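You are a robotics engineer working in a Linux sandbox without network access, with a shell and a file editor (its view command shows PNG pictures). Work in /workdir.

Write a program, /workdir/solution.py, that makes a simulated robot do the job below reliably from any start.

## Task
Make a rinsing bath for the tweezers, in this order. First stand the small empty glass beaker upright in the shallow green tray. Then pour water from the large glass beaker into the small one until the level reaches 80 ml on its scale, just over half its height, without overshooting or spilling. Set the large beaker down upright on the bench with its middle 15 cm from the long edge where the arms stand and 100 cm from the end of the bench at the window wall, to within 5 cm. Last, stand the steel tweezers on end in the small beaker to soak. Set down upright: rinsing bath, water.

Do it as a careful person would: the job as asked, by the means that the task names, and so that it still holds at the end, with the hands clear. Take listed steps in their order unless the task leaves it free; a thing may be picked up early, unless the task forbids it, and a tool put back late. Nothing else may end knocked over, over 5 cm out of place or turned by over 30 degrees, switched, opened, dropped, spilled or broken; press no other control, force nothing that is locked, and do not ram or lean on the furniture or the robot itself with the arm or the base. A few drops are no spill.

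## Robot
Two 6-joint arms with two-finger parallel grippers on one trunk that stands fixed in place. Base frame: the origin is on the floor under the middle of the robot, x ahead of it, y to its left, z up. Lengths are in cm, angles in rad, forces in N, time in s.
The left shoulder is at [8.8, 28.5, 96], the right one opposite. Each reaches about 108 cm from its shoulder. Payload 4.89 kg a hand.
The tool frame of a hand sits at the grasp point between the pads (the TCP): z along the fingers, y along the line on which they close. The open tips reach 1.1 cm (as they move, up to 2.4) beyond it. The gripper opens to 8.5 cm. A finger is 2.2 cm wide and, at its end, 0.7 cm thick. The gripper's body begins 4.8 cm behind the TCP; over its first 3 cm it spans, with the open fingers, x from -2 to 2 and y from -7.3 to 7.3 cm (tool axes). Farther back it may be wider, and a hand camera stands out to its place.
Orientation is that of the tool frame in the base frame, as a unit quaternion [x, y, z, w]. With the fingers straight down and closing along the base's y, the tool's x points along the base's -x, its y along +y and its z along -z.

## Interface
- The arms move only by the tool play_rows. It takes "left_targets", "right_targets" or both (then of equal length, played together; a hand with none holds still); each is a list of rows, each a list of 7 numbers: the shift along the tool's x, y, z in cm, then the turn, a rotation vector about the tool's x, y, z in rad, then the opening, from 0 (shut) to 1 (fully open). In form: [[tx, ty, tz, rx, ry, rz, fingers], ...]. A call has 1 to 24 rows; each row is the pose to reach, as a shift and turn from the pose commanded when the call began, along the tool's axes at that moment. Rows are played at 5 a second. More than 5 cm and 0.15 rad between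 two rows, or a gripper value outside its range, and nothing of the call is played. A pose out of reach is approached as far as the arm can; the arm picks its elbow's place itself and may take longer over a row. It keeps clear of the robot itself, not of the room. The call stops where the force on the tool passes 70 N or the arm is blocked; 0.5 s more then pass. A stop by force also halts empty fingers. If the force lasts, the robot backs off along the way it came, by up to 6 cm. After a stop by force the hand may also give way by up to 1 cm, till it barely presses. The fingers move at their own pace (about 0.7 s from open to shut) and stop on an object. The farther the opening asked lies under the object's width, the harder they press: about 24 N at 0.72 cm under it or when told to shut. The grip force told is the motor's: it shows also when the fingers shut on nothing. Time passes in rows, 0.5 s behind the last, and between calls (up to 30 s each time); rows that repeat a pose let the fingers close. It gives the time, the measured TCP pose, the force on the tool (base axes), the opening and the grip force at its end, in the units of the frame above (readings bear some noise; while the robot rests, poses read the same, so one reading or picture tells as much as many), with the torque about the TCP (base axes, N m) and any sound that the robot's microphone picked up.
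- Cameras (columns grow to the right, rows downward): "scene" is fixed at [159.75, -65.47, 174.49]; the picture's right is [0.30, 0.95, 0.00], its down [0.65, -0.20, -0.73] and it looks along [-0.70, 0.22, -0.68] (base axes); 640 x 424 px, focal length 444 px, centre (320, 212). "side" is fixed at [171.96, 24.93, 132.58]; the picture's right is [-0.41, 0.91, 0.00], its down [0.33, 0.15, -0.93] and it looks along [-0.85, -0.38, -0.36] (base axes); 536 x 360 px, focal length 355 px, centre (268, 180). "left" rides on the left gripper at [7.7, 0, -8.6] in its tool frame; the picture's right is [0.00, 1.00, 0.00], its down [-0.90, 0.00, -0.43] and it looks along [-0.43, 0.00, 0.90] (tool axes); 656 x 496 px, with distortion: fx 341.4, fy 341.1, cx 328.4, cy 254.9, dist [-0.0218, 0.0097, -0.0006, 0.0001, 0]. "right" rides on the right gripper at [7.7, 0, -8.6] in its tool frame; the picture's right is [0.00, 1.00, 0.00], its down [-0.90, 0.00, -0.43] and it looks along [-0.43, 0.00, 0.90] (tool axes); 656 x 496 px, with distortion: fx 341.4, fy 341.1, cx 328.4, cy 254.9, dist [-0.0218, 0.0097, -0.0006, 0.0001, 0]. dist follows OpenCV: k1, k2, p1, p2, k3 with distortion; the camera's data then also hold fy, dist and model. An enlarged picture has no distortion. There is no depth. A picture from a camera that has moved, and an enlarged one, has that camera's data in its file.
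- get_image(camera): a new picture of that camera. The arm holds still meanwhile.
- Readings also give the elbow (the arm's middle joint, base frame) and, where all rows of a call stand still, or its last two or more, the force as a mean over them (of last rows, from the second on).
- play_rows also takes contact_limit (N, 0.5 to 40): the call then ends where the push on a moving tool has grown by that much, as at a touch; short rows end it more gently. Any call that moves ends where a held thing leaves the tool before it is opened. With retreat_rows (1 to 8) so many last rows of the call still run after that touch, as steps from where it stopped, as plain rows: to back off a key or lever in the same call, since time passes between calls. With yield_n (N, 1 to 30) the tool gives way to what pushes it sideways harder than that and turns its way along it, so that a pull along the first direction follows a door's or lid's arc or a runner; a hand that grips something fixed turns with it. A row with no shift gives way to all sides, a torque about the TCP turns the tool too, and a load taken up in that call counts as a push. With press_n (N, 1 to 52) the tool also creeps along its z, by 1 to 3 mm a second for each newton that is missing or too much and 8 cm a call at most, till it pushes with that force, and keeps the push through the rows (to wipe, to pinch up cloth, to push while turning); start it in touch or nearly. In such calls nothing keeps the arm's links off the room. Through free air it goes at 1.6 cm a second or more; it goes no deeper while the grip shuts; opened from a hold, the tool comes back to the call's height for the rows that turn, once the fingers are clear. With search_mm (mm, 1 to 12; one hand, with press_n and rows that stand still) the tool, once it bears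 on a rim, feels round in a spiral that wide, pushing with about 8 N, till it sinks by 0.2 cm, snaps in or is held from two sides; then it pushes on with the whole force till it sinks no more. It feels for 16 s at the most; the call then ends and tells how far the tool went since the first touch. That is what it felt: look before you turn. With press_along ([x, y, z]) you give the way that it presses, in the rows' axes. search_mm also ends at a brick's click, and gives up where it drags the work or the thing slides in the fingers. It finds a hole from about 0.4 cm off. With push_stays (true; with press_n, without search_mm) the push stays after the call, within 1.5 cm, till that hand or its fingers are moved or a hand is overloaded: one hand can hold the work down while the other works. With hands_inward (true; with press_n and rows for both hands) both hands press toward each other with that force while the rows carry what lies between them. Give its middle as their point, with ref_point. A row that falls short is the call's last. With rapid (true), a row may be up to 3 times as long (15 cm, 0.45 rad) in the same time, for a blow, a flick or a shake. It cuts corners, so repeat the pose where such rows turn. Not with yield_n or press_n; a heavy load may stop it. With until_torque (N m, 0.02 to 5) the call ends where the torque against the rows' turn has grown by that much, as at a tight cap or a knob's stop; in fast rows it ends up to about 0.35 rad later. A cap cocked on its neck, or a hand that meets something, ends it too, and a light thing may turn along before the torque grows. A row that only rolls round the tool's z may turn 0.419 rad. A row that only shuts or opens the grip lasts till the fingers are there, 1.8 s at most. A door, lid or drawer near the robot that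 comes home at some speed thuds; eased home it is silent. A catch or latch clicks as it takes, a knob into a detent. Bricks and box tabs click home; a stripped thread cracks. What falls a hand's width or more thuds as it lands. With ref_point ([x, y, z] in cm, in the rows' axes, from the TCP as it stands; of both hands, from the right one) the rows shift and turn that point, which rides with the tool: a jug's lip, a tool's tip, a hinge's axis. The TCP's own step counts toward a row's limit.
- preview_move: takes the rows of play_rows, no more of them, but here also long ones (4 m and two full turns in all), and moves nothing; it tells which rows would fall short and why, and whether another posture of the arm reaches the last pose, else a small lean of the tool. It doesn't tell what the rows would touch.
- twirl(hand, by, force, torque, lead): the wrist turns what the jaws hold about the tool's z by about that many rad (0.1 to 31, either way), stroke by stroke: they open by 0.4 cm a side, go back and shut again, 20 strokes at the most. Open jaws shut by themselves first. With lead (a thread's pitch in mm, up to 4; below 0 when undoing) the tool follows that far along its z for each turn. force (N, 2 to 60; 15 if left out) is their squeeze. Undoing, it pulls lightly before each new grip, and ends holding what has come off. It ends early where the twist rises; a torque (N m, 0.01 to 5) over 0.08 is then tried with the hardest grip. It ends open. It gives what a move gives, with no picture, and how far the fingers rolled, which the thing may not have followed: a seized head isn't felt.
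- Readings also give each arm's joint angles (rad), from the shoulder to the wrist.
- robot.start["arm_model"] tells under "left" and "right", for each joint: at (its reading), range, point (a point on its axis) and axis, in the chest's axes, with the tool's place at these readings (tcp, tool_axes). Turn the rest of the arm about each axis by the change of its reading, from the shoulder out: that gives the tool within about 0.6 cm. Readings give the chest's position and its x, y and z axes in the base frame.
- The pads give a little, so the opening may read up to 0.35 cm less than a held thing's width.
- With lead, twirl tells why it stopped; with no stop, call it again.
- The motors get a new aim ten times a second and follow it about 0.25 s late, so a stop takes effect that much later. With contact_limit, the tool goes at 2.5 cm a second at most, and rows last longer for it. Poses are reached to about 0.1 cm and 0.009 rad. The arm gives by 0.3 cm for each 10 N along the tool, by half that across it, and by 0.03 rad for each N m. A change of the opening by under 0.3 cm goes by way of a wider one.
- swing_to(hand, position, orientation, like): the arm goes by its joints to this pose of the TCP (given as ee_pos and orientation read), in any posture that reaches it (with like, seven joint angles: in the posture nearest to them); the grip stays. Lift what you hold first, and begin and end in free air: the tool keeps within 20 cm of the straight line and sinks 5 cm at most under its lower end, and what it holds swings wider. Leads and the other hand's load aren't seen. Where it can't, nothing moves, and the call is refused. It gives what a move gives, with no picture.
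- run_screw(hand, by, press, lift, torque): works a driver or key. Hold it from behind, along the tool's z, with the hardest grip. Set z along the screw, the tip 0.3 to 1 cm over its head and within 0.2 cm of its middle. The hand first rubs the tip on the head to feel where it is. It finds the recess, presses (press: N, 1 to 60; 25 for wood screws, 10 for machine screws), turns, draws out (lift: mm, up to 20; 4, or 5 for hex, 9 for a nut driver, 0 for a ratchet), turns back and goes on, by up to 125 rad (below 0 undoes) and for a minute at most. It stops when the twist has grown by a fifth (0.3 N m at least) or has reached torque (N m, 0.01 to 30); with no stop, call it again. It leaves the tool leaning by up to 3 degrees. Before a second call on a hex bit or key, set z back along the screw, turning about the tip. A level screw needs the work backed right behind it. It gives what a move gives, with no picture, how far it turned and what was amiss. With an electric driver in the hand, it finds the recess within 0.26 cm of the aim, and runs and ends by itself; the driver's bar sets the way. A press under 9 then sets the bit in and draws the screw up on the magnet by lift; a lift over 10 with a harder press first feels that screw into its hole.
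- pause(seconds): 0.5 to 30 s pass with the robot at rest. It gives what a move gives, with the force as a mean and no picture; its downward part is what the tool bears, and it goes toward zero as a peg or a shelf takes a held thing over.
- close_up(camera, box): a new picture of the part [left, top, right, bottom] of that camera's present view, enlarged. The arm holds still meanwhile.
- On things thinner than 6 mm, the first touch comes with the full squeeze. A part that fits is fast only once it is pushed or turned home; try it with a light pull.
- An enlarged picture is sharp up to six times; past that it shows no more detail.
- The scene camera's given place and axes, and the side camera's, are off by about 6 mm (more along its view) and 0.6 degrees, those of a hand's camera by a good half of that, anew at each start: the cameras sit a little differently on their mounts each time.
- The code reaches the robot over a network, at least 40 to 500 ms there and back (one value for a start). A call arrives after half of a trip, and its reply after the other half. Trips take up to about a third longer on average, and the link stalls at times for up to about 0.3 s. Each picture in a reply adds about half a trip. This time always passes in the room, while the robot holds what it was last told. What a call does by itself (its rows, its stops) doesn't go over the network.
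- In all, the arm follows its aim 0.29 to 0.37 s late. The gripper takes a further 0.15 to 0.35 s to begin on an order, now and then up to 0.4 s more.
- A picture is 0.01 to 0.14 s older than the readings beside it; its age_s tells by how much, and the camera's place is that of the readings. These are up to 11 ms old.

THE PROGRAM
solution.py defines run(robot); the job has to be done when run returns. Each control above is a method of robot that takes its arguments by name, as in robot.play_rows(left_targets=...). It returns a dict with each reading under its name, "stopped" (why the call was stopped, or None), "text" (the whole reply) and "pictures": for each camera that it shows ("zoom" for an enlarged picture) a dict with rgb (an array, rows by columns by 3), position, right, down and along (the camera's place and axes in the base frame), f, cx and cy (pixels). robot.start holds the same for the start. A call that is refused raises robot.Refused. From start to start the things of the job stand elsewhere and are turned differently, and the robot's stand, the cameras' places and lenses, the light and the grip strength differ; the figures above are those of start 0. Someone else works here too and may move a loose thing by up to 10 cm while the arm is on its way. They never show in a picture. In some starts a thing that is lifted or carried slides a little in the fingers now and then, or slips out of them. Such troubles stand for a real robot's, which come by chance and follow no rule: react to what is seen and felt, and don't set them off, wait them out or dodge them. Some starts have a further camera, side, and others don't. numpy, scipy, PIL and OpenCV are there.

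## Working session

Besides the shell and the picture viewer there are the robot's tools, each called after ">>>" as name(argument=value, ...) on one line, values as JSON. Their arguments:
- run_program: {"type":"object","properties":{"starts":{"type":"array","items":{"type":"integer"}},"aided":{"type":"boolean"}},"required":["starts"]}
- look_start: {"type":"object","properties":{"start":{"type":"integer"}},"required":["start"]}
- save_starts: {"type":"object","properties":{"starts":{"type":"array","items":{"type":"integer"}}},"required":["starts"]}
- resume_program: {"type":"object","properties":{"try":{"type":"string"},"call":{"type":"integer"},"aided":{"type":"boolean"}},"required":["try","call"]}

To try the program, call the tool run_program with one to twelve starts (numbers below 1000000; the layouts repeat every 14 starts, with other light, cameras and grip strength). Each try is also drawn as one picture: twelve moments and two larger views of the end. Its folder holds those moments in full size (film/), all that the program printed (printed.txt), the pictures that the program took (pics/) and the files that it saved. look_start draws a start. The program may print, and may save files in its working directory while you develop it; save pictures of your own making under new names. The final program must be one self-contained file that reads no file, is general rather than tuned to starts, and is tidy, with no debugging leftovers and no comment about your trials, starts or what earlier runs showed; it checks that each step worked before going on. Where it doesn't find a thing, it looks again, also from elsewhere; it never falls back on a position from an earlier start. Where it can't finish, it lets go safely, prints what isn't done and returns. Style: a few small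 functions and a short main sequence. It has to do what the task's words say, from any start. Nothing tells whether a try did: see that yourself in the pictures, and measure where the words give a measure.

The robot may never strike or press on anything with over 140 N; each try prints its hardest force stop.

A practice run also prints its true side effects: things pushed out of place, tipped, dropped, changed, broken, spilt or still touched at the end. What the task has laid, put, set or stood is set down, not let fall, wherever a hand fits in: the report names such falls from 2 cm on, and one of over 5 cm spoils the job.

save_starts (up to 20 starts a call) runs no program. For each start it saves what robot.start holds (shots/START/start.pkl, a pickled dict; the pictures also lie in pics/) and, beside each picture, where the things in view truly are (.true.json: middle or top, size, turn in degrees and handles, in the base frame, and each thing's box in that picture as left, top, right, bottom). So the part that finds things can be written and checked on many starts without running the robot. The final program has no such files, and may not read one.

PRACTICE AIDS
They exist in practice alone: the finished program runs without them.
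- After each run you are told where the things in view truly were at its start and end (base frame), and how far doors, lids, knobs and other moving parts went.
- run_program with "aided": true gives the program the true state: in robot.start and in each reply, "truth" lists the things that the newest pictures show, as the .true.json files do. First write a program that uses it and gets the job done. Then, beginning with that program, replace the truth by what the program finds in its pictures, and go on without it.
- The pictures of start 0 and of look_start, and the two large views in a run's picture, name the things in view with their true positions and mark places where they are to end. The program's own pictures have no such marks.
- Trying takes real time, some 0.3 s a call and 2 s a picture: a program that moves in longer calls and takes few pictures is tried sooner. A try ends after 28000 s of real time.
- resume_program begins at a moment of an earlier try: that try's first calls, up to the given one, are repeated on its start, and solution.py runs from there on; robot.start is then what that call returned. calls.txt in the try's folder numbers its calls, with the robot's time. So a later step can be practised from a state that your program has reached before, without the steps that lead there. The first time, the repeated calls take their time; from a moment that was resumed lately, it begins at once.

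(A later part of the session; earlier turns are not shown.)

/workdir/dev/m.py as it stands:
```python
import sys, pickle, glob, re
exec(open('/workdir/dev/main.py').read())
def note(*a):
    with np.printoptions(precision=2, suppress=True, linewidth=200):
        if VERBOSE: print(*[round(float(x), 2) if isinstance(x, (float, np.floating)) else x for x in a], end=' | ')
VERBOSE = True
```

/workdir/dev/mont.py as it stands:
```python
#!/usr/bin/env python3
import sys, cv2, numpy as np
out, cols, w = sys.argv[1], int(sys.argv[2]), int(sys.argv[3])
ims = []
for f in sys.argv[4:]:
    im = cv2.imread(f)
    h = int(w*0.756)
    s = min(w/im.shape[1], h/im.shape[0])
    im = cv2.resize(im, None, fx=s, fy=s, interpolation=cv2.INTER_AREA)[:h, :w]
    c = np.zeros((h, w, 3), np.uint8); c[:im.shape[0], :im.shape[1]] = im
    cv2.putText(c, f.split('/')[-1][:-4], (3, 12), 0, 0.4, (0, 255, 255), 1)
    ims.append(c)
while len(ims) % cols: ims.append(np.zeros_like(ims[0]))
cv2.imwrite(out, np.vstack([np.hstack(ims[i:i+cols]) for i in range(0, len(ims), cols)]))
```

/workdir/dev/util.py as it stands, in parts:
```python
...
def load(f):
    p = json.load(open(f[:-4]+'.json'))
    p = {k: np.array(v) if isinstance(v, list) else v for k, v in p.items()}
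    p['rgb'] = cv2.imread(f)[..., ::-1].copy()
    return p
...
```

>>> run_program(starts=[0,1,9,10], aided=true)

```text
start 0: the program ran to its end; ended at 295 s after 143 calls; force stops 0; side effects: none; picture: runs/009_start0/film.png
truly, at the start (base frame, cm): small rinsing beaker middle [72.1, 36.2, 78.5], turned -121.0 degrees; good cell tray top [75.4, 1.9, 75.2], turned -168.0 degrees; water beaker middle [87.8, 20.9, 79.7], turned -86.0 degrees; bench back strip top [76.0, -50.0, 75.0], turned 90.0 degrees; steel tweezers middle [65.0, -39.6, 75.4], turned 77.0 degrees; good cell tray middle [75.4, 1.9, 76.3], turned -168.0 degrees; tweezers leg middle [65.7, -38.5, 75.4], turned to -0.0 degrees (shut 0.0, open 5.0); sponge middle [77.0, 47.0, 76.6]
truly, at the end (base frame, cm): small rinsing beaker middle [75.5, 1.9, 78.9], turned -121.0 degrees; good cell tray top [75.4, 1.9, 75.2], turned -169.0 degrees; water beaker middle [78.0, -14.9, 79.7], turned -152.0 degrees; bench back strip top [76.0, -50.0, 75.0], turned 90.0 degrees; steel tweezers middle [75.6, 3.0, 80.7], turned 50.0 degrees
truly, parts that move: tweezers leg turns from 0 (shut) to 5 (open) degrees: -0 at the start, -0 to -0 on the way, -0 at the end; glue gun trigger turns from 0 (shut) to 20 (open) degrees: -0 at the start, -0 to -0 on the way, -0 at the end; sliding cell contact slides from 0 (shut) to 15 (open) mm: 0 at the start, 0 to 0 on the way, 0 at the end; load test key slides from 0 (shut) to 3 (open) mm: -0 at the start, -0 to -0 on the way, -0 at the end; power strip switch turns from -12 (shut) to 12 (open) degrees: 12 at the start, 12 to 12 on the way, 12 at the end
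The level stands at 84 ml.
The rinsing bath is made.

start 1: the program ran to its end; ended at 328 s after 159 calls; force stops 0; side effects: none; picture: runs/009_start1/film.png
truly, at the start (base frame, cm): small rinsing beaker middle [54.2, 14.4, 78.5], turned -70.0 degrees; good cell tray top [53.1, -8.6, 75.2], turned -14.0 degrees; water beaker middle [39.0, 6.1, 79.7], turned 114.0 degrees; bench back strip top [41.0, -60.0, 75.0], turned 90.0 degrees; steel tweezers middle [52.1, -43.3, 75.4], turned 96.0 degrees; blue sponge bowl middle [55.2, 32.0, 78.4], turned 90.0 degrees; sliding cell contact middle [66.2, 20.3, 78.5], slid to 0.0 (shut 0.0, open 1.5); mint pen cup middle [59.5, -50.5, 79.6], turned 90.0 degrees; aluminium heat sink middle [59.5, -39.5, 76.4], turned 102.0 degrees; iron plug middle [70.5, -24.5, 79.6], turned 90.0 degrees; load test key middle [70.2, 19.0, 77.8], slid to -0.0 (shut 0.0, open 0.3); tweezers leg middle [52.5, -42.0, 75.4], turned to -0.0 degrees (shut 0.0, open 5.0); cell tester middle [68.2, 15.8, 77.1], turned 90.0 degrees; lithium cell middle [68.0, 28.2, 76.3], turned -180.0 degrees; brown scrap bowl middle [74.0, -36.5, 76.4], turned 90.0 degrees; lithium cell middle [68.0, 30.8, 76.3], turned -180.0 degrees
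truly, at the end (base frame, cm): small rinsing beaker middle [53.2, -8.3, 78.9], turned -71.0 degrees; good cell tray top [53.1, -8.6, 75.2], turned -14.0 degrees; water beaker middle [43.0, -24.9, 79.7], turned -80.0 degrees; bench back strip top [41.0, -60.0, 75.0], turned 90.0 degrees; steel tweezers middle [53.7, -7.6, 80.8], turned 42.0 degrees; sponge middle [42.0, 37.0, 76.6]; bench rag middle [40.6, 56.3, 75.3], its own corners [[47.6, 48.8, 75.3], [47.9, 62.8, 75.3], [34.1, 63.6, 75.5], [33.7, 49.6, 75.3]], 100% lying open; mint pen cup middle [59.5, -50.5, 79.6], turned 90.0 degrees; blue sponge bowl middle [55.2, 32.0, 78.4], turned 90.0 degrees; aluminium heat sink middle [59.5, -39.5, 76.4], turned 102.0 degrees; glue gun middle [65.8, -66.6, 76.3], turned 82.0 degrees; untested cell tray middle [68.0, 36.0, 76.1], turned 90.0 degrees; glue gun trigger middle [65.6, -66.2, 76.3], turned to -0.0 degrees (shut 0.0, open 20.0)
truly, parts that move: sliding cell contact slides from 0 (shut) to 15 (open) mm: 0 at the start, 0 to 0 on the way, 0 at the end; load test key slides from 0 (shut) to 3 (open) mm: -0 at the start, -0 to -0 on the way, -0 at the end; tweezers leg turns from 0 (shut) to 5 (open) degrees: -0 at the start, -0 to -0 on the way, -0 at the end; glue gun trigger turns from 0 (shut) to 20 (open) degrees: -0 at the start, -0 to -0 on the way, -0 at the end; power strip switch turns from -12 (shut) to 12 (open) degrees: 12 at the start, 12 to 12 on the way, 12 at the end
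Trying to stand the small beaker in the tray: the fingers missed the small beaker.
The level stands at 79 ml.
The rinsing bath is made.

start 9: the program ran to its end; ended at 275 s after 150 calls; force stops 0; side effects: none; picture: runs/009_start9/film.png
truly, at the start (base frame, cm): small rinsing beaker middle [49.1, 18.7, 78.5], turned 147.0 degrees; good cell tray top [32.8, -7.0, 75.2], turned 122.0 degrees; water beaker middle [44.4, 9.0, 79.7], turned 179.0 degrees; bench back strip top [41.0, -55.0, 75.0], turned 90.0 degrees; steel tweezers middle [34.6, -25.6, 75.4], turned -83.0 degrees; blue sponge bowl middle [55.2, 37.0, 78.4], turned 90.0 degrees; sliding cell contact middle [66.2, 25.3, 78.5], slid to 0.0 (shut 0.0, open 1.5); sponge middle [42.0, 42.0, 76.6]; iron plug middle [70.5, -19.5, 79.6], turned 90.0 degrees; load test key middle [70.2, 24.0, 77.8], slid to -0.0 (shut 0.0, open 0.3); lithium cell middle [68.0, 33.2, 76.3], turned 180.0 degrees; lithium cell middle [68.0, 35.8, 76.3], turned 180.0 degrees; cell tester middle [68.2, 20.7, 77.1], turned 90.0 degrees; lithium cell middle [68.0, 38.4, 76.3], turned 180.0 degrees; aluminium heat sink middle [59.5, -34.5, 76.4], turned 102.0 degrees; lithium cell middle [68.0, 41.0, 76.3], turned -180.0 degrees
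truly, at the end (base frame, cm): small rinsing beaker middle [32.8, -7.3, 78.9], turned 147.0 degrees; good cell tray top [32.8, -7.0, 75.2], turned 122.0 degrees; water beaker middle [44.2, 9.0, 79.7], turned 179.0 degrees; bench back strip top [41.0, -55.0, 75.0], turned 90.0 degrees; steel tweezers middle [34.6, -25.6, 75.4], turned -83.0 degrees; sponge middle [42.0, 42.0, 76.6]; mint pen cup middle [59.5, -45.5, 79.6], turned 90.0 degrees; blue sponge bowl middle [55.2, 37.0, 78.4], turned 90.0 degrees; bench rag middle [40.7, 61.3, 75.3], its own corners [[47.6, 53.8, 75.3], [48.0, 67.8, 75.3], [34.1, 68.5, 75.5], [33.7, 54.6, 75.3]], 100% lying open; aluminium heat sink middle [59.5, -34.5, 76.4], turned 102.0 degrees; tweezers leg middle [34.3, -26.9, 75.4], turned to -0.0 degrees (shut 0.0, open 5.0); glue gun middle [65.7, -61.7, 76.3], turned 82.0 degrees; lithium cell middle [68.0, 48.8, 76.3], turned -180.0 degrees; lithium cell middle [68.0, 46.2, 76.3], turned 180.0 degrees; lithium cell middle [68.0, 43.6, 76.3], turned -180.0 degrees; glue gun trigger middle [65.6, -61.2, 76.3], turned to -0.0 degrees (shut 0.0, open 20.0)
truly, parts that move: sliding cell contact slides from 0 (shut) to 15 (open) mm: 0 at the start, 0 to 0 on the way, 0 at the end; load test key slides from 0 (shut) to 3 (open) mm: -0 at the start, -0 to -0 on the way, -0 at the end; power strip switch turns from -12 (shut) to 12 (open) degrees: 12 at the start, 12 to 12 on the way, 12 at the end; tweezers leg turns from 0 (shut) to 5 (open) degrees: -0 at the start, -0 to -0 on the way, -0 at the end; glue gun trigger turns from 0 (shut) to 20 (open) degrees: -0 at the start, -0 to -0 on the way, -0 at the end
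Trying to pour water up to 80 ml: the small beaker is not where it was stood.
Trying to pour water up to 80 ml: the small beaker is not where it was stood.
Trying to pour water up to 80 ml: the small beaker is not where it was stood.
Trying to pour water up to 80 ml: the small beaker is not where it was seen.
Not done: pour water up to 80 ml; set the large beaker down in its place; stand the tweezers in the bath.

start 10: the program ran to its end; ended at 153 s after 79 calls; force stops 0; side effects: water beaker tipped; spilled 156 ml or g; something was spilt; picture: runs/009_start10/film.png
truly, at the start (base frame, cm): small rinsing beaker middle [43.1, 23.5, 78.5], turned 45.0 degrees; good cell tray top [43.8, -4.7, 75.2], turned 34.0 degrees; water beaker middle [46.9, 10.8, 79.7], turned -148.0 degrees; bench back strip top [51.0, -60.0, 75.0], turned 90.0 degrees; steel tweezers middle [61.9, -35.3, 75.4], turned 101.0 degrees; blue sponge bowl middle [65.2, 32.0, 78.4], turned 90.0 degrees; sponge middle [52.0, 37.0, 76.6]; lithium cell middle [78.0, 38.6, 76.3], turned -180.0 degrees; lithium cell middle [78.0, 36.0, 76.3], turned -180.0 degrees; lithium cell middle [78.0, 41.2, 76.3], turned 180.0 degrees; lithium cell middle [78.0, 33.4, 76.3], turned 180.0 degrees; lithium cell middle [78.0, 43.8, 76.3], turned -180.0 degrees; untested cell tray middle [78.0, 36.0, 76.1], turned 90.0 degrees; lithium cell middle [78.0, 30.8, 76.3], turned 180.0 degrees; lithium cell middle [78.0, 28.2, 76.3], turned 180.0 degrees; sliding cell contact middle [76.2, 20.3, 78.5], slid to 0.0 (shut 0.0, open 1.5)
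truly, at the end (base frame, cm): small rinsing beaker middle [43.6, -4.6, 78.9], turned 40.0 degrees; good cell tray top [43.8, -4.7, 75.2], turned 34.0 degrees; water beaker middle [54.0, 6.4, 78.3], turned -153.0 degrees; bench back strip top [51.0, -60.0, 75.0], turned 90.0 degrees; steel tweezers middle [61.9, -35.3, 75.4], turned 101.0 degrees; bench rag middle [50.7, 56.3, 75.3], its own corners [[57.6, 48.8, 75.3], [58.0, 62.8, 75.3], [44.1, 63.5, 75.5], [43.7, 49.6, 75.3]], 100% lying open; sponge middle [52.0, 37.0, 76.6]; mint pen cup middle [69.5, -50.5, 79.6], turned 90.0 degrees; tweezers leg middle [62.2, -33.9, 75.4], turned to -0.0 degrees (shut 0.0, open 5.0); blue sponge bowl middle [65.2, 32.0, 78.4], turned 90.0 degrees; aluminium heat sink middle [69.5, -39.5, 76.4], turned 102.0 degrees
truly, parts that move: sliding cell contact slides from 0 (shut) to 15 (open) mm: 0 at the start, 0 to 0 on the way, 0 at the end; tweezers leg turns from 0 (shut) to 5 (open) degrees: -0 at the start, -0 to -0 on the way, -0 at the end; power strip switch turns from -12 (shut) to 12 (open) degrees: 12 at the start, 12 to 12 on the way, 12 at the end; glue gun trigger turns from 0 (shut) to 20 (open) degrees: -0 at the start, -0 to -0 on the way, -0 at the end; load test key slides from 0 (shut) to 3 (open) mm: -0 at the start, -0 to -0 on the way, -0 at the end
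Trying to pour water up to 80 ml: the large beaker is not in sight.
Trying to pour water up to 80 ml: the large beaker is not in sight.
Trying to pour water up to 80 ml: the large beaker is not in sight.
Trying to pour water up to 80 ml: the large beaker is not where it was seen.
Not done: pour water up to 80 ml; set the large beaker down in its place; stand the tweezers in the bath.
```

```bash
cd /workdir
cut -c1-170 runs/009_start10/debug.txt | head -42; ls runs/009_start10
```

```text
  0    0.0    TRUTH small rinsing beaker [43.1 23.5 78.5 45. ] [5.9, 5.7, 7.0]
  0    0.0    TRUTH good cell tray [43.8 -4.7 75.2 34. ] [9.6, 7.6]
  0    0.0    TRUTH water beaker [  46.9   10.8   79.7 -148. ] [7.5, 7.1, 9.5]
  0    0.0    TRUTH bench back strip [ 51. -60.  75.  90.] [116.0, 25.0]
  0    0.0    TRUTH steel tweezers [ 61.9 -35.3  75.4 101. ] [11.8, 0.5, 0.8]
  1    2.6    TRUTH good cell tray [43.8 -4.7 76.3 34. ] [11.0, 9.0, 2.6]
  2    2.6    TRUTH good cell tray [43.8 -4.7 75.2 34. ] [9.6, 7.6]
  2    2.6    TRUTH good cell tray [43.8 -4.7 76.3 34. ] [11.0, 9.0, 2.6]
  3    5.6    TRUTH good cell tray [43.8 -4.7 75.2 34. ] [9.6, 7.6]
 10   15.0 mount [ 0.01 -0.21  0.14 -0.    0.01  0.  ]
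 12   22.8    TRUTH good cell tray [43.8 -4.7 76.3 34. ] [11.0, 9.0, 2.6]
 13   22.8    TRUTH good cell tray [43.8 -4.7 75.2 34. ] [9.6, 7.6]
 13   22.8    TRUTH good cell tray [43.8 -4.7 76.3 34. ] [11.0, 9.0, 2.6]
 14   26.6    TRUTH good cell tray [43.8 -4.7 75.2 34. ] [9.6, 7.6]
 14   26.6    TRUTH good cell tray [43.8 -4.7 76.3 34. ] [11.0, 9.0, 2.6]
 15   26.6    TRUTH good cell tray [43.8 -4.7 75.2 34. ] [9.6, 7.6]
 15   26.6    TRUTH good cell tray [43.8 -4.7 76.3 34. ] [11.0, 9.0, 2.6]
 15   26.6 mount [ 0.    0.09  0.73 -0.   -0.   -0.  ]
 15   26.6 bench [38. 75.] [1. 0.]
 16   31.6    TRUTH good cell tray [43.8 -4.7 75.2 34. ] [9.6, 7.6]
 16   31.6    TRUTH good cell tray [43.8 -4.7 76.3 34. ] [11.0, 9.0, 2.6]
 17   31.6    TRUTH good cell tray [43.8 -4.7 75.2 34. ] [9.6, 7.6]
 17   31.6    TRUTH good cell tray [43.8 -4.7 76.3 34. ] [11.0, 9.0, 2.6]
 18   35.3    TRUTH good cell tray [43.8 -4.7 75.2 34. ] [9.6, 7.6]
 18   35.3    TRUTH good cell tray [43.8 -4.7 76.3 34. ] [11.0, 9.0, 2.6]
 19   35.3    TRUTH good cell tray [43.8 -4.7 75.2 34. ] [9.6, 7.6]
 19   35.3    TRUTH good cell tray [43.8 -4.7 76.3 34. ] [11.0, 9.0, 2.6]
 19   35.3 find large beaker [46.9 10.9] 0.59 next 0.35
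 19   35.3 find small beaker [43.2 23.6] 0.53 next 0.23
 19   35.3 tray [43.94 -4.62  0.59] 0.96 0.36
 19   35.3 room [1.5 1.5 1.5 1.5 1.5]
 20   35.3    TRUTH good cell tray [43.8 -4.7 75.2 34. ] [9.6, 7.6]
 20   35.3    TRUTH good cell tray [43.8 -4.7 76.3 34. ] [11.0, 9.0, 2.6]
 20   35.3 chose 0
 21   41.5    TRUTH good cell tray [43.8 -4.7 75.2 34. ] [9.6, 7.6]
 21   41.5    TRUTH good cell tray [43.8 -4.7 76.3 34. ] [11.0, 9.0, 2.6]
 22   41.5    TRUTH good cell tray [43.8 -4.7 75.2 34. ] [9.6, 7.6]
 22   41.5    TRUTH good cell tray [43.8 -4.7 76.3 34. ] [11.0, 9.0, 2.6]
 22   41.5 measure small beaker [43.2 23.6] [0. 0.] 0.86
 22   41.5 spout 228.0 0.59 0.33
 22   41.5 room [1.5 1.5 1.5 1.5 1.5 1.5 1.5 1.5 1.5 1.5]
 23   41.5    TRUTH good cell tray [43.8 -4.7 75.2 34. ] [9.6, 7.6]
calls.txt
debug.txt
film
film.png
pics
pics.pkl
printed.txt
solution.py
```

View /workdir/runs/009_start10/film.png

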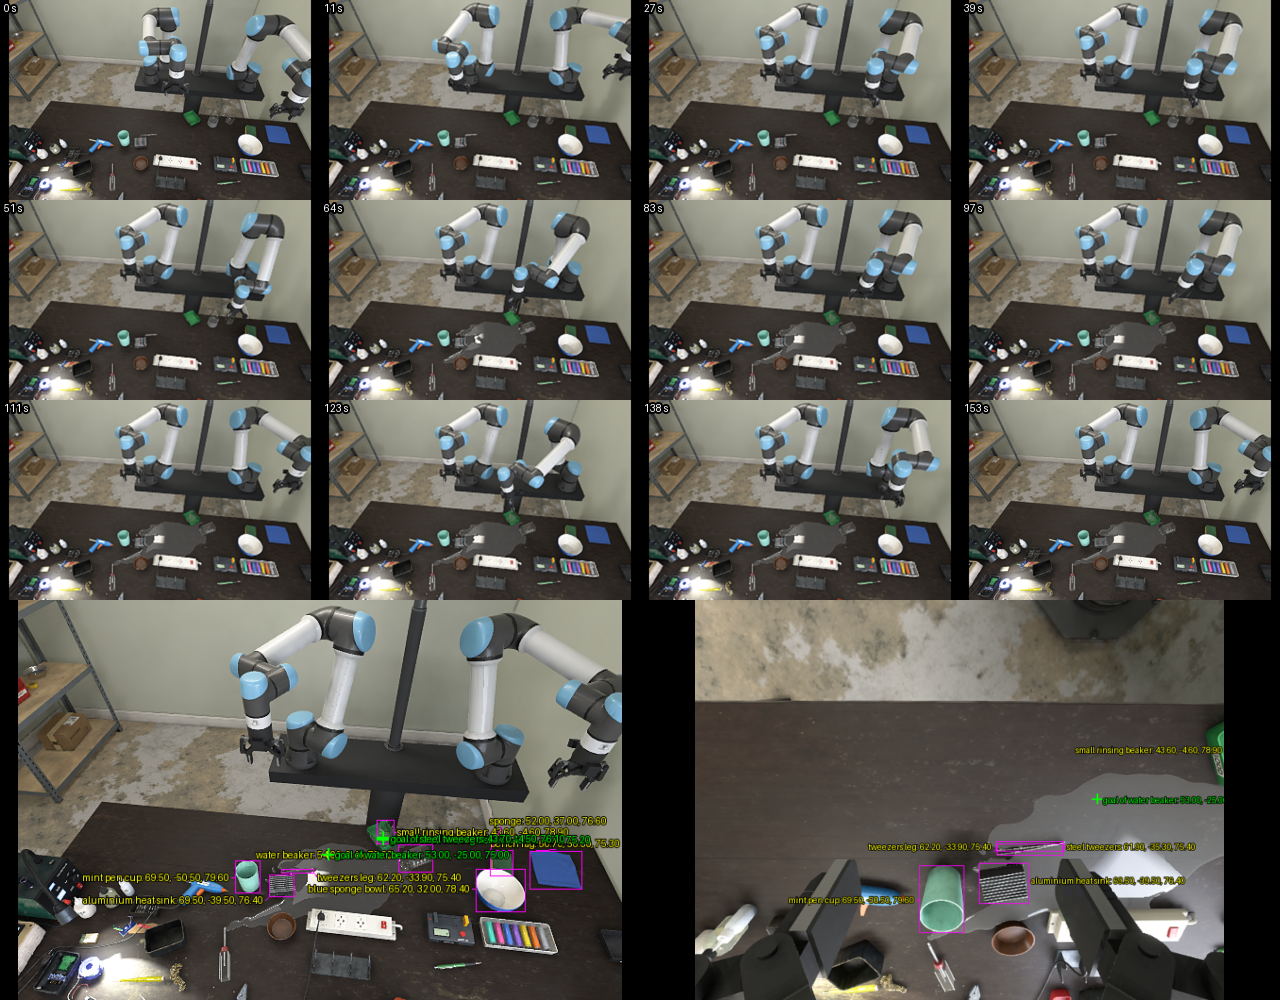

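```bash
cd /workdir; cat > dev/d.sh <<'E'
#!/bin/bash
grep -v "TRUTH good cell\|TRUTH bench\|room \[[1.5 ]*\]\|chose 0" /workdir/runs/$1/debug.txt | sed 's/\[[0-9]*\.[0-9], [0-9]*\.[0-9], [0-9]*\.[0-9]\]$//; s/  */ /g' | cut -c1-${2:-170}
E
chmod +x dev/d.sh; dev/d.sh 009_start10 | sed -n 10,32p; python3 - <<'E'
import pickle,numpy as np
np.set_printoptions(precision=2,suppress=True)
for p in pickle.load(open('/workdir/runs/009_start10/pics.pkl','rb')):
    if 20<p['n']<45: print(p['n'],p['t'],p['camera'],p['arms']['left']['pose'],p['arms']['left']['gap'])
E
ls runs/009_start10/pics | grep png | tr '\n' ' '
```

```text
 22 41.5 measure small beaker [43.2 23.6] [0. 0.] 0.86
 22 41.5 spout 228.0 0.59 0.33
 25 45.4 measure small beaker [43.2 23.7] [0. 0.1] 0.85
 29 55.6 grip 5.59
 29 55.6 water 6.96 0.7
 30 58.9 TRUTH small rinsing beaker [43.1 23.5 87.8 40. ] 
 31 58.9 hold small beaker [-0.1 -0.05 -1.95] -1.43 0.56
 33 64.0 TRUTH small rinsing beaker [43.5 -4.9 87.8 40. ] 
 33 64.0 TRUTH water beaker [ 53.4 6. 78.4 -152. ] 
 34 64.0 tray [43.87 -4.5 0.59] 0.82 0.3
 35 64.0 TRUTH water beaker [ 53.7 6.2 78.4 -152. ] 
 35 64.0 hold small beaker [-0.2 0.05 -0.2 ] -16.33 0.49
 36 67.4 TRUTH small rinsing beaker [43.8 -4.5 87.8 40. ] 
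 36 67.4 TRUTH water beaker [ 54. 6.4 78.3 -153. ] 
 37 69.9 TRUTH small rinsing beaker [43.7 -4.6 78.9 40. ] 
 38 71.1 stopped stopped in row 3 (left hand): the force on the tool changed by as much as was asked; the commanded pose now lies on the row's line, as far along as the t
 38 71.1 set down True 2.7 5.61
 43 78.0 measure small beaker [43.67 -4.5 ] [-0.2 0. ] 0.9
 47 87.2 find large beaker [49.9 31.1] 0.22 next 0.18
 47 87.2 SETBACK the large beaker is not in sight
 53 101.1 tray [43.93 -4.62 0.62] 0.94 0.28
 56 104.6 measure small beaker [43.78 -4.37] [-0.15 0.25] 0.9
 56 104.6 find large beaker [50.1 32.4] 0.25 next 0.21
22 41.5 left [43.96 22.04 92.41 -1.13 -0.3 ] 8.51
25 45.4 left [43.15 23.47 91.87 -2.3   0.  ] 8.51
28 53.3 left [43.21 23.71 79.95 -2.3  -0.  ] 8.51
31 58.9 left [43.22 23.67 91.96 -2.3  -0.  ] 5.61
34 64.0 left [43.68 -4.72 91.96 -2.3   0.  ] 5.61
35 64.0 left [43.68 -4.72 91.96 -2.3   0.  ] 5.61
43 78.0 left [42.58 -5.89 92.58 -2.3  -0.3 ] 8.54
000_left.png 000_right.png 000_scene.png 000_side.png 002_left.png 005_right.png 007_left.png 010_right.png 012_right.png 016_left.png 019_left.png 021_left.png 024_left.png 028_zoom.png 032_zoom.png 036_left.png 040_left.png 044_left.png 045_left.png 055_zoom.png 058_left.png 060_left.png 066_left.png 068_left.png 072_zoom.png 077_left.png 080_left.png 084_zoom.png 089_left.png 091_left.png 095_zoom.png 099_zoom.png 
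```

```bash
cd /workdir; python3 dev/mont.py v/a.png 3 560 runs/009_start10/pics/0{36,40,45}_left.png; dev/d.sh 009_start0 150 | tail -n +10; 
```

```text
 22 44.7 measure small beaker [72.15 36.05] [ 0.05 -0.05] 0.91
 22 44.7 spout 58.0 0.51 0.22
 25 50.1 measure small beaker [71.95 36.1 ] [-0.2 0.05] 0.84
 30 61.9 grip 5.54
 30 61.9 water 7.12 0.67
 31 65.5 TRUTH small rinsing beaker [ 72.2 36.2 90.5 -120. ] 
 32 65.5 hold small beaker [-0.05 -0.05 0.3 ] -1.15 0.85
 34 71.2 TRUTH small rinsing beaker [ 75.5 2. 90.6 -120. ] 
 35 71.2 tray [75.38 1.81 0.19] 0.97 0.35
 36 71.2 hold small beaker [-0. -0.05 0.2 ] -2.01 0.79
 38 77.5 TRUTH small rinsing beaker [ 75.4 1.9 81.4 -121. ] 
 39 81.6 stopped stopped in row 16 (left hand): the force on the tool changed by as much as was asked; the commanded pose now lies on the row's line, 
 39 81.6 TRUTH small rinsing beaker [ 75.5 1.9 78.9 -121. ] 
 39 81.6 set down True -0.03 5.54
 44 88.3 measure small beaker [75.43 1.96] [0.05 0.15] 0.9
 48 95.6 find large beaker [87.9 20.7] 0.63 next 0.18
 49 95.6 preview left hand would fall short: row 11, 12, 13, 14, 15, 16, 17, 18, 19, 20, 21, 22, 23, 24 (row 11: joint 3 at its end (1 is at the shoul
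 50 95.6 preview left hand would fall short: row 9, 10, 11, 12, 13, 14, 15, 16, 17, 18, 19, 20, 21, 22, 23, 24 (row 9: joint 3 at its end (1 is at the
 51 95.6 chose 2
 53 103.1 measure large beaker [88. 20.85] [0.1 0.15] 0.81
 53 103.1 spout 96.0 0.84 0.25
 56 106.8 measure large beaker [87.7 20.65] [-0.3 -0.2] 0.72
 60 116.5 grip 7.15
 60 116.5 water 4.84 0.66
 61 119.9 TRUTH water beaker [ 87.9 20.8 90.3 -86. ] 
 62 119.9 hold large beaker [-0. 0. -0.] 0.0 0.85
 65 125.7 TRUTH water beaker [ 75.4 -6.2 90.5 -92. ] 
 68 131.7 bath [0.2 0. ] 0.71
 69 131.7 hold large beaker [ 0.15 0.05 -0.15] 1.72 0.81
 70 135.8 TRUTH water beaker [ 75.5 -6.2 83.8 -92. ] 
 71 140.7 TRUTH water beaker [ 75.4 -4.2 85.1 -93. ] 
 72 140.7 hold large beaker [-0.05 0.05 0.05] -0.29 0.78
 73 147.6 TRUTH water beaker [ 75.4 -3.8 85.5 -95. ] 
 74 147.6 bath [0.1 0.1] 0.68
 76 154.6 TRUTH water beaker [ 75.4 -4. 85.3 -94. ] 
 77 154.6 bath [0.15 0.1 ] 0.71
 77 154.6 level 49.0 0.85
 77 154.6 portion 64.43 64 49.0 168.51
 78 154.6 hold large beaker [ 0.1 0. -0. ] -0.57 0.77
 79 160.9 TRUTH water beaker [ 75.4 -3.9 85.7 -96. ] 
 80 160.9 bath [0.2 0. ] 0.66
 81 163.1 TRUTH water beaker [ 75.5 -3.7 85.8 -96. ] 
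 82 167.9 TRUTH water beaker [ 75.4 -4. 85.4 -95. ] 
 83 167.9 bath [0.15 0. ] 0.68
 83 167.9 level 76.5 0.95
 83 167.9 portion 69.73 81.0 76.5 168.51
 84 167.9 hold large beaker [ 0.15 0. -0. ] -0.57 0.77
 85 174.0 TRUTH water beaker [ 75.4 -3.7 85.8 -97. ] 
 86 174.0 bath [0.15 0.05] 0.67
 88 181.1 TRUTH water beaker [ 75.5 -4. 85.4 -95. ] 
 89 181.1 bath [0.15 0. ] 0.68
 89 181.1 level 83.5 0.87
 89 181.1 portion 70.67 81.0 83.5 168.51
 90 181.1 hold large beaker [ 0.15 0. -0.05] -0.29 0.77
 91 187.3 TRUTH water beaker [ 75.4 -6.2 83.7 -92. ] 
 92 187.3 bath [0.2 0. ] 0.66
 92 187.3 level 83.0 0.88
 95 193.9 preview left hand would fall short: row 4, 5, 6, 7, 8, 9, 10, 11, 12, 13, 14, 15, 16, 17, 18, 19, 20, 21, 22, 23, 24 (row 4: joint 3 at its 
 96 193.9 preview left hand would fall short: row 6, 7, 8, 9, 10, 11, 12, 13, 14, 15, 16, 17, 18, 19, 20, 21, 22, 23, 24 (row 6: joint 3 at its end (1
 97 193.9 chose 2
 98 197.1 TRUTH water beaker [ 75.4 -6.2 90.3 -92. ] 
 99 201.7 TRUTH water beaker [ 78.1 -14.9 90.4 -152. ] 
100 201.7 hold large beaker [-0. 0. -0.] -0.57 0.79
102 207.4 TRUTH water beaker [ 78.1 -14.9 82.2 -152. ] 
103 211.2 stopped stopped in row 15 (left hand): the force on the tool changed by as much as was asked; the commanded pose now lies on the row's line,
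103 211.2 TRUTH water beaker [ 78. -14.9 79.8 -152. ] 
103 211.2 set down True 0.12 7.04
106 215.6 measure large beaker [ 77.75 -14.95] [-0.25 0.05] 0.75
111 228.2 tweezers [ 65.4 -39.25] 76.0 0.73
116 236.2 tweezers [ 65.22 -39.43] 77.0 0.61
120 250.1 stopped stopped in row 15 (right hand): the force on the tool changed by as much as was asked; the commanded pose now lies on the row's line
120 250.1 touch -0.17
122 253.8 pinch 0.34
124 257.6 TRUTH steel tweezers [ 64.9 -39.5 89.4 78. ] 
129 262.2 bath [ 0.05 -0.2 ] 0.54
131 265.2 TRUTH steel tweezers [ 65. -39.6 96.5 78. ] 
132 269.6 TRUTH steel tweezers [76.1 3.3 93.5 39. ] 
133 271.8 TRUTH steel tweezers [76.3 3.3 90.4 41. ] 
134 271.8 hold tweezers [ 0.25 -0.3 1.95] -0.57 0.45
136 279.0 TRUTH steel tweezers [75.8 3. 81.8 42. ] 
137 281.0 stopped stopped in row 6 (right hand): the force on the tool changed by as much as was asked; the commanded pose now lies on the row's line,
137 281.0 TRUTH steel tweezers [75.9 2.9 81.2 43. ] 
137 281.0 dip True [0.03 0.01 0.2 ]
139 283.4 TRUTH steel tweezers [75.6 3. 80.7 50. ] 
143 294.8 END
```

View /workdir/v/a.png

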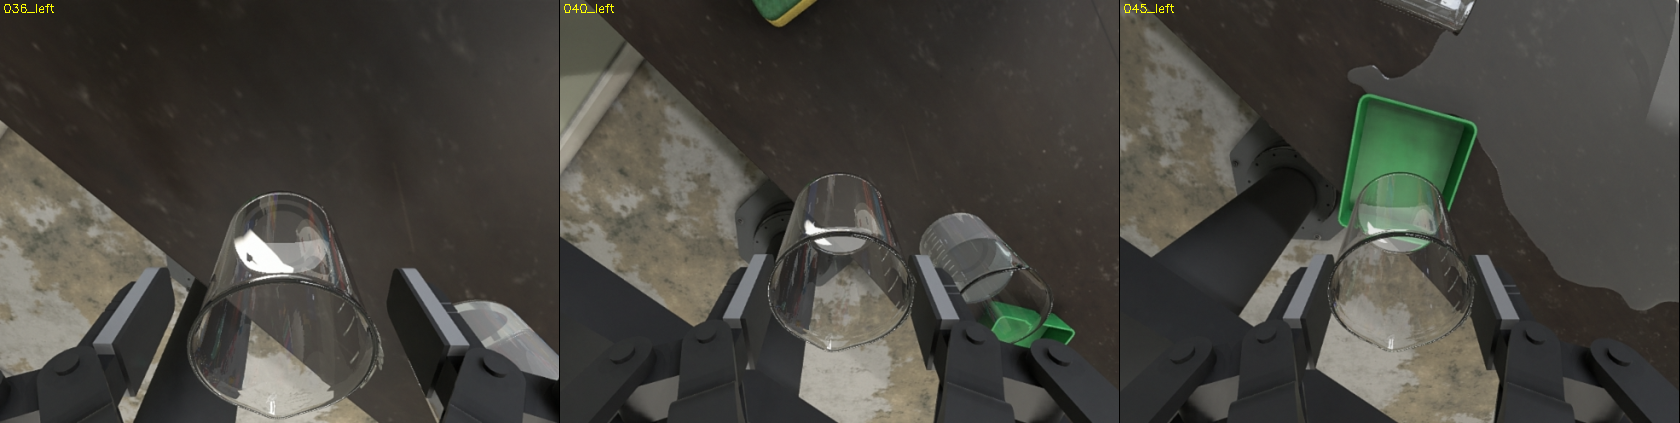

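```bash
cd /workdir; dev/d.sh 009_start1 130 | grep -v "TRUTH water\|bath \[" | sed -n '9,100p'; echo; dev/d.sh 009_start9 200 | grep -v "TRUTH water" | sed -n '22,42p'
```

```text
 22 43.2 measure small beaker [54.4 14.05] [ 0.1 -0.05] 0.91
 22 43.2 spout 110.0 0.62 0.27
 25 49.6 measure small beaker [54.3 14.2] [-0.1 0.15] 0.82
 26 55.7 TRUTH small rinsing beaker [ 49. 21.1 78.5 -71. ] 
 30 61.0 grip 4.42
 31 62.8 SETBACK the fingers missed the small beaker
 38 78.8 find large beaker [39.1 6.2] 0.63 next 0.28
 38 78.8 find small beaker [48.9 20.9] 0.5 next 0.28
 38 78.8 tray [53.2 -8.62 -0.26] 0.98 0.36
 41 85.0 measure small beaker [49.2 20.85] [ 0.3 -0.05] 0.91
 41 85.0 spout 112.0 0.7 0.23
 44 90.6 measure small beaker [49.1 20.95] [-0.1 0.1] 0.81
 49 102.0 grip 5.56
 49 102.0 water 7.18 0.64
 50 105.8 TRUTH small rinsing beaker [ 49.2 21.2 90.6 -71. ] 
 51 105.8 hold small beaker [0.15 0. 0.05] -1.72 0.74
 53 111.1 TRUTH small rinsing beaker [ 52.9 -8.4 90.6 -71. ] 
 54 111.1 tray [53.2 -8.62 -0.27] 0.92 0.38
 55 111.1 hold small beaker [0.2 0. 0.05] -1.72 0.78
 56 114.7 TRUTH small rinsing beaker [ 53.1 -8.4 90.5 -71. ] 
 57 117.2 TRUTH small rinsing beaker [ 53.1 -8.4 81.4 -71. ] 
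 58 121.0 stopped stopped in row 15 (left hand): the force on the tool changed by as much as was asked; the commanded pose now lie
 58 121.0 TRUTH small rinsing beaker [ 53.2 -8.3 78.9 -71. ] 
 58 121.0 set down True 0.01 5.56
 63 127.5 measure small beaker [53.25 -8.32] [0.05 0.3 ] 0.88
 67 135.7 find large beaker [39. 6.1] 0.65 next 0.21
 70 139.9 measure large beaker [39.25 6. ] [ 0.25 -0.1 ] 0.82
 70 139.9 spout 288.0 0.53 0.23
 73 143.3 measure large beaker [38.95 6.2 ] [-0.3 0.2] 0.76
 77 153.2 grip 7.05
 77 153.2 water 4.92 0.63
 79 156.5 hold large beaker [-0.05 0. -0. ] -1.15 0.81
 87 173.3 hold large beaker [-0.05 0. -0.1 ] -0.86 0.86
 90 182.2 hold large beaker [-0.1 -0.05 -0.2 ] -1.72 0.84
 95 195.9 level 41.0 0.74
 95 195.9 portion 63.59 64 41.0 171.42
 96 195.9 hold large beaker [-0. -0.1 -0.25] -1.43 0.76
101 208.7 level 62.0 0.9
101 208.7 portion 67.18 64 62.0 171.42
102 208.7 hold large beaker [ 0.1 0. -0.25] -1.43 0.74
107 221.4 level 78.5 0.89
107 221.4 portion 70.2 81.0 78.5 171.42
108 221.4 hold large beaker [ 0.1 0.05 -0.3 ] -1.43 0.73
110 227.5 level 78.5 0.89
116 238.6 hold large beaker [-0.05 0.05 -0.2 ] -1.43 0.82
119 247.8 stopped stopped in row 14 (left hand): the force on the tool changed by as much as was asked; the commanded pose now lie
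119 247.8 set down True 0.32 6.91
122 251.9 measure large beaker [ 43.15 -25.25] [ 0.15 -0.25] 0.67
127 263.2 tweezers [ 52.45 -43.1 ] 96.0 0.69
132 271.3 tweezers [ 52.39 -43.22] 95.0 0.59
136 284.7 stopped stopped in row 14 (right hand): the force on the tool changed by as much as was asked; the commanded pose now li
136 284.7 touch -0.18
138 288.4 pinch 0.31
140 292.1 TRUTH steel tweezers [ 52.2 -43.3 89.5 95. ] 
147 299.7 TRUTH steel tweezers [ 52.3 -43.2 96.5 95. ] 
148 304.4 TRUTH steel tweezers [54. -7.1 93.5 40. ] 
149 306.4 TRUTH steel tweezers [54. -7. 90.4 41. ] 
150 306.4 hold tweezers [ 0.15 -0.05 1.4 ] 0.0 0.54
152 313.5 TRUTH steel tweezers [53.7 -7.4 81.8 42. ] 
153 315.5 stopped stopped in row 6 (right hand): the force on the tool changed by as much as was asked; the commanded pose now lie
153 315.5 TRUTH steel tweezers [53.6 -7.4 81.2 42. ] 
153 315.5 dip True [-0.03 0.04 0.13]
155 317.7 TRUTH steel tweezers [53.7 -7.6 80.8 42. ] 
159 328.4 END

 38 67.5 TRUTH small rinsing beaker [ 32.6 -7. 81.3 147. ] 
 39 71.2 stopped stopped in row 15 (left hand): the force on the tool changed by as much as was asked; the commanded pose now lies on the row's line, as far along as the tool got
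 39 71.2 TRUTH small rinsing beaker [ 32.8 -7.3 78.9 147. ] 
 39 71.2 set down True -0.03 5.54
 44 77.8 measure small beaker [32.77 -7.24] [-0.05 -0.25] 0.88
 48 84.2 find large beaker [44.4 9. ] 0.67 next 0.18
 51 88.2 measure large beaker [44.45 8.9 ] [ 0.05 -0.1 ] 0.83
 51 88.2 spout 358.0 0.61 0.29
 54 91.8 measure large beaker [44.35 9. ] [-0.1 0.1] 0.81
 58 100.4 grip 7.13
 58 100.4 water 4.78 0.8
 60 103.6 hold large beaker [ 0.1 0. -0.1] 0.0 0.8
 65 113.2 text right hand out of reach, approached as far as the arm can: row 6 (row 6: the arm would meet the other arm; short by 4.8 cm and 0.07 rad)
 66 114.1 text right hand out of reach, approached as far as the arm can: row 1 (row 1: the arm would meet the other arm; short by 0.3 cm and 0.0 rad)
 67 114.1 bath [ 0.9 -0.55] 0.14
 67 114.1 SETBACK the small beaker is not where it was stood
 71 126.8 stopped stopped in row 15 (left hand): the force on the tool changed by as much as was asked; the commanded pose now lies on the row's line, as far along as the tool got
 71 126.8 set down True 0.17 7.07
 79 143.4 tray [32.88 -7.06 -1.01] 0.91 0.27
 82 146.7 measure small beaker [32.83 -7.31] [-0.05 -0.25] 0.88
 82 146.7 find large beaker [44.3 8.9] 0.67 next 0.25
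```

```bash
cd /workdir; cat > dev/pm.py <<'E'
#!/usr/bin/env python3
"""pm.py cols width run:n,n,n ... ; a trailing r turns a picture upright"""
import sys, pickle, cv2, numpy as np
cols, w = int(sys.argv[1]), int(sys.argv[2]); ims=[]
for a in sys.argv[3:]:
    run, ns = a.split(':'); P = pickle.load(open(f'/workdir/runs/{run}/pics.pkl','rb'))
    for n in ns.split(','):
        k = int(n.rstrip('r'))
        p = P[k] if k < 0 else min(P, key=lambda p: abs(p['n']-k))
        im = p['pic']['rgb'][...,::-1]
        if n.endswith('r'): im = im[::-1,::-1]
        im = cv2.resize(im,(w,int(w*.756)),interpolation=cv2.INTER_AREA).copy()
        cv2.putText(im,f"{run[4:]} {p['n']} {p['camera']}",(3,12),0,0.4,(0,255,255),1); ims.append(im)
while len(ims)%cols: ims.append(np.zeros_like(ims[0]))
cv2.imwrite('/workdir/v/a.png',np.vstack([np.hstack(ims[i:i+cols]) for i in range(0,len(ims),cols)]))
E
python3 dev/pm.py 4 440 009_start0:123,125,130r,134r,135,138r,-1r,83r 009_start1:-6,-4r,-2r,-1r
```

```text
(no output)
```

View /workdir/v/a.png

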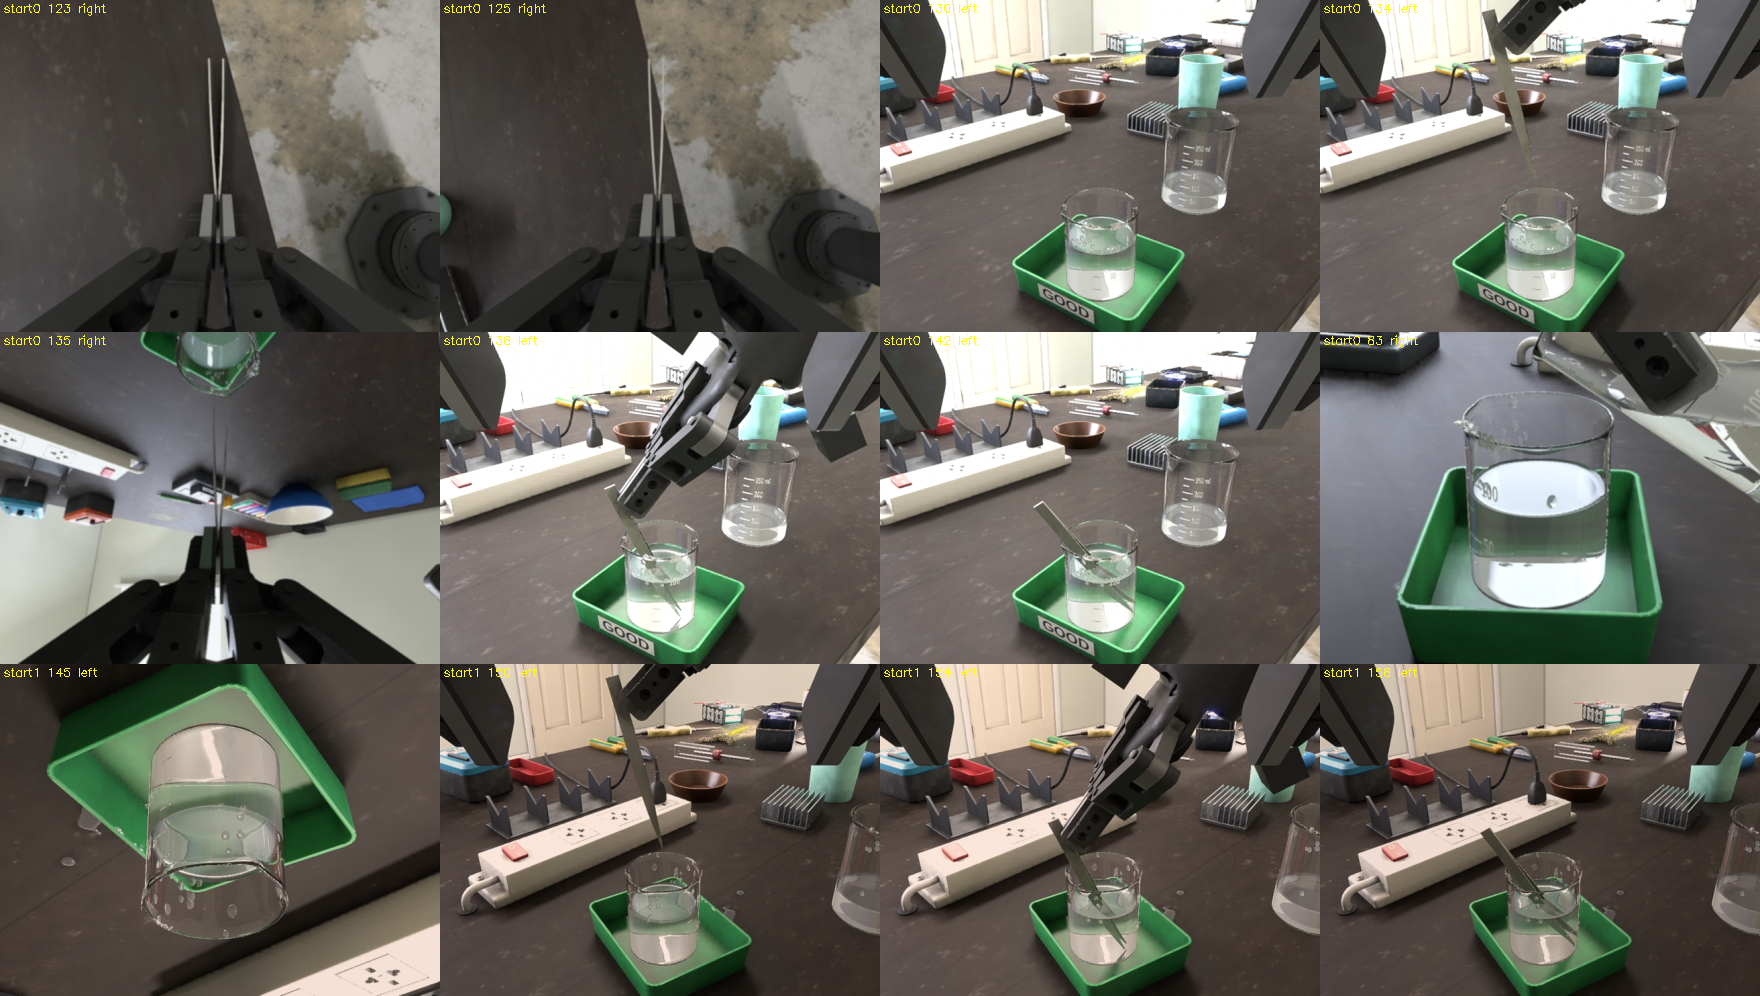

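```bash
cd /workdir; python3 dev/pm.py 3 440 009_start9:67r,103r,137r; python3 - <<'E'
import pickle,numpy as np,cv2,glob
np.set_printoptions(precision=2,suppress=True)
for p in pickle.load(open('/workdir/runs/009_start9/pics.pkl','rb')):
    if p['camera']=='right' and p['n']>60: print(p['n'],p['t'],p['arms']['right']['pose'],p['arms']['left']['pose'])
print(sorted(glob.glob('/workdir/runs/009_start9/film/*')))
a=cv2.imread('/workdir/v/a.png'); f=cv2.imread('/workdir/runs/009_start9/film.png')[:600]
cv2.imwrite('/workdir/v/a.png',np.vstack([a[:,:1280],f]))
E
dev/d.sh 009_start9 260 | grep "preview\|text\|chose\|SETB" | tail -n +3
```

```text
67 114.1 [ 33.88 -33.02 101.39   0.1    0.26] [ 32.8  -15.59  92.07   1.57   0.35]
100 175.8 [ 34.12 -33.28 101.98   0.1    0.25] [ 32.78 -15.52  92.03   1.58   0.35]
133 238.5 [ 34.06 -33.12 101.37   0.11   0.26] [ 32.63 -15.56  92.01   1.57   0.35]
['/workdir/runs/009_start9/film/00_0s.png', '/workdir/runs/009_start9/film/01_18s.png', '/workdir/runs/009_start9/film/02_37s.png', '/workdir/runs/009_start9/film/03_57s.png', '/workdir/runs/009_start9/film/04_73s.png', '/workdir/runs/009_start9/film/05_92s.png', '/workdir/runs/009_start9/film/06_110s.png', '/workdir/runs/009_start9/film/07_134s.png', '/workdir/runs/009_start9/film/08_160s.png', '/workdir/runs/009_start9/film/09_195s.png', '/workdir/runs/009_start9/film/10_235s.png', '/workdir/runs/009_start9/film/11_275s.png']
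 66 114.1 text right hand out of reach, approached as far as the arm can: row 1 (row 1: the arm would meet the other arm; short by 0.3 cm and 0.0 rad)
 67 114.1 SETBACK the small beaker is not where it was stood
 98 174.7 text right hand out of reach, approached as far as the arm can: row 6 (row 6: the arm would meet the other arm; short by 5.4 cm and 0.087 rad)
 99 175.8 text right hand out of reach, approached as far as the arm can: row 2 (row 2: the arm would meet the other arm; short by 1.3 cm and 0.017 rad)
100 175.8 SETBACK the small beaker is not where it was stood
131 237.6 text right hand out of reach, approached as far as the arm can: row 6 (row 6: the arm would meet the other arm; short by 4.5 cm and 0.07 rad)
132 238.5 text right hand out of reach, approached as far as the arm can: row 1 (row 1: the arm would meet the other arm; short by 0.4 cm and 0.0 rad)
133 238.5 SETBACK the small beaker is not where it was stood
148 270.4 SETBACK the small beaker is not where it was seen
```

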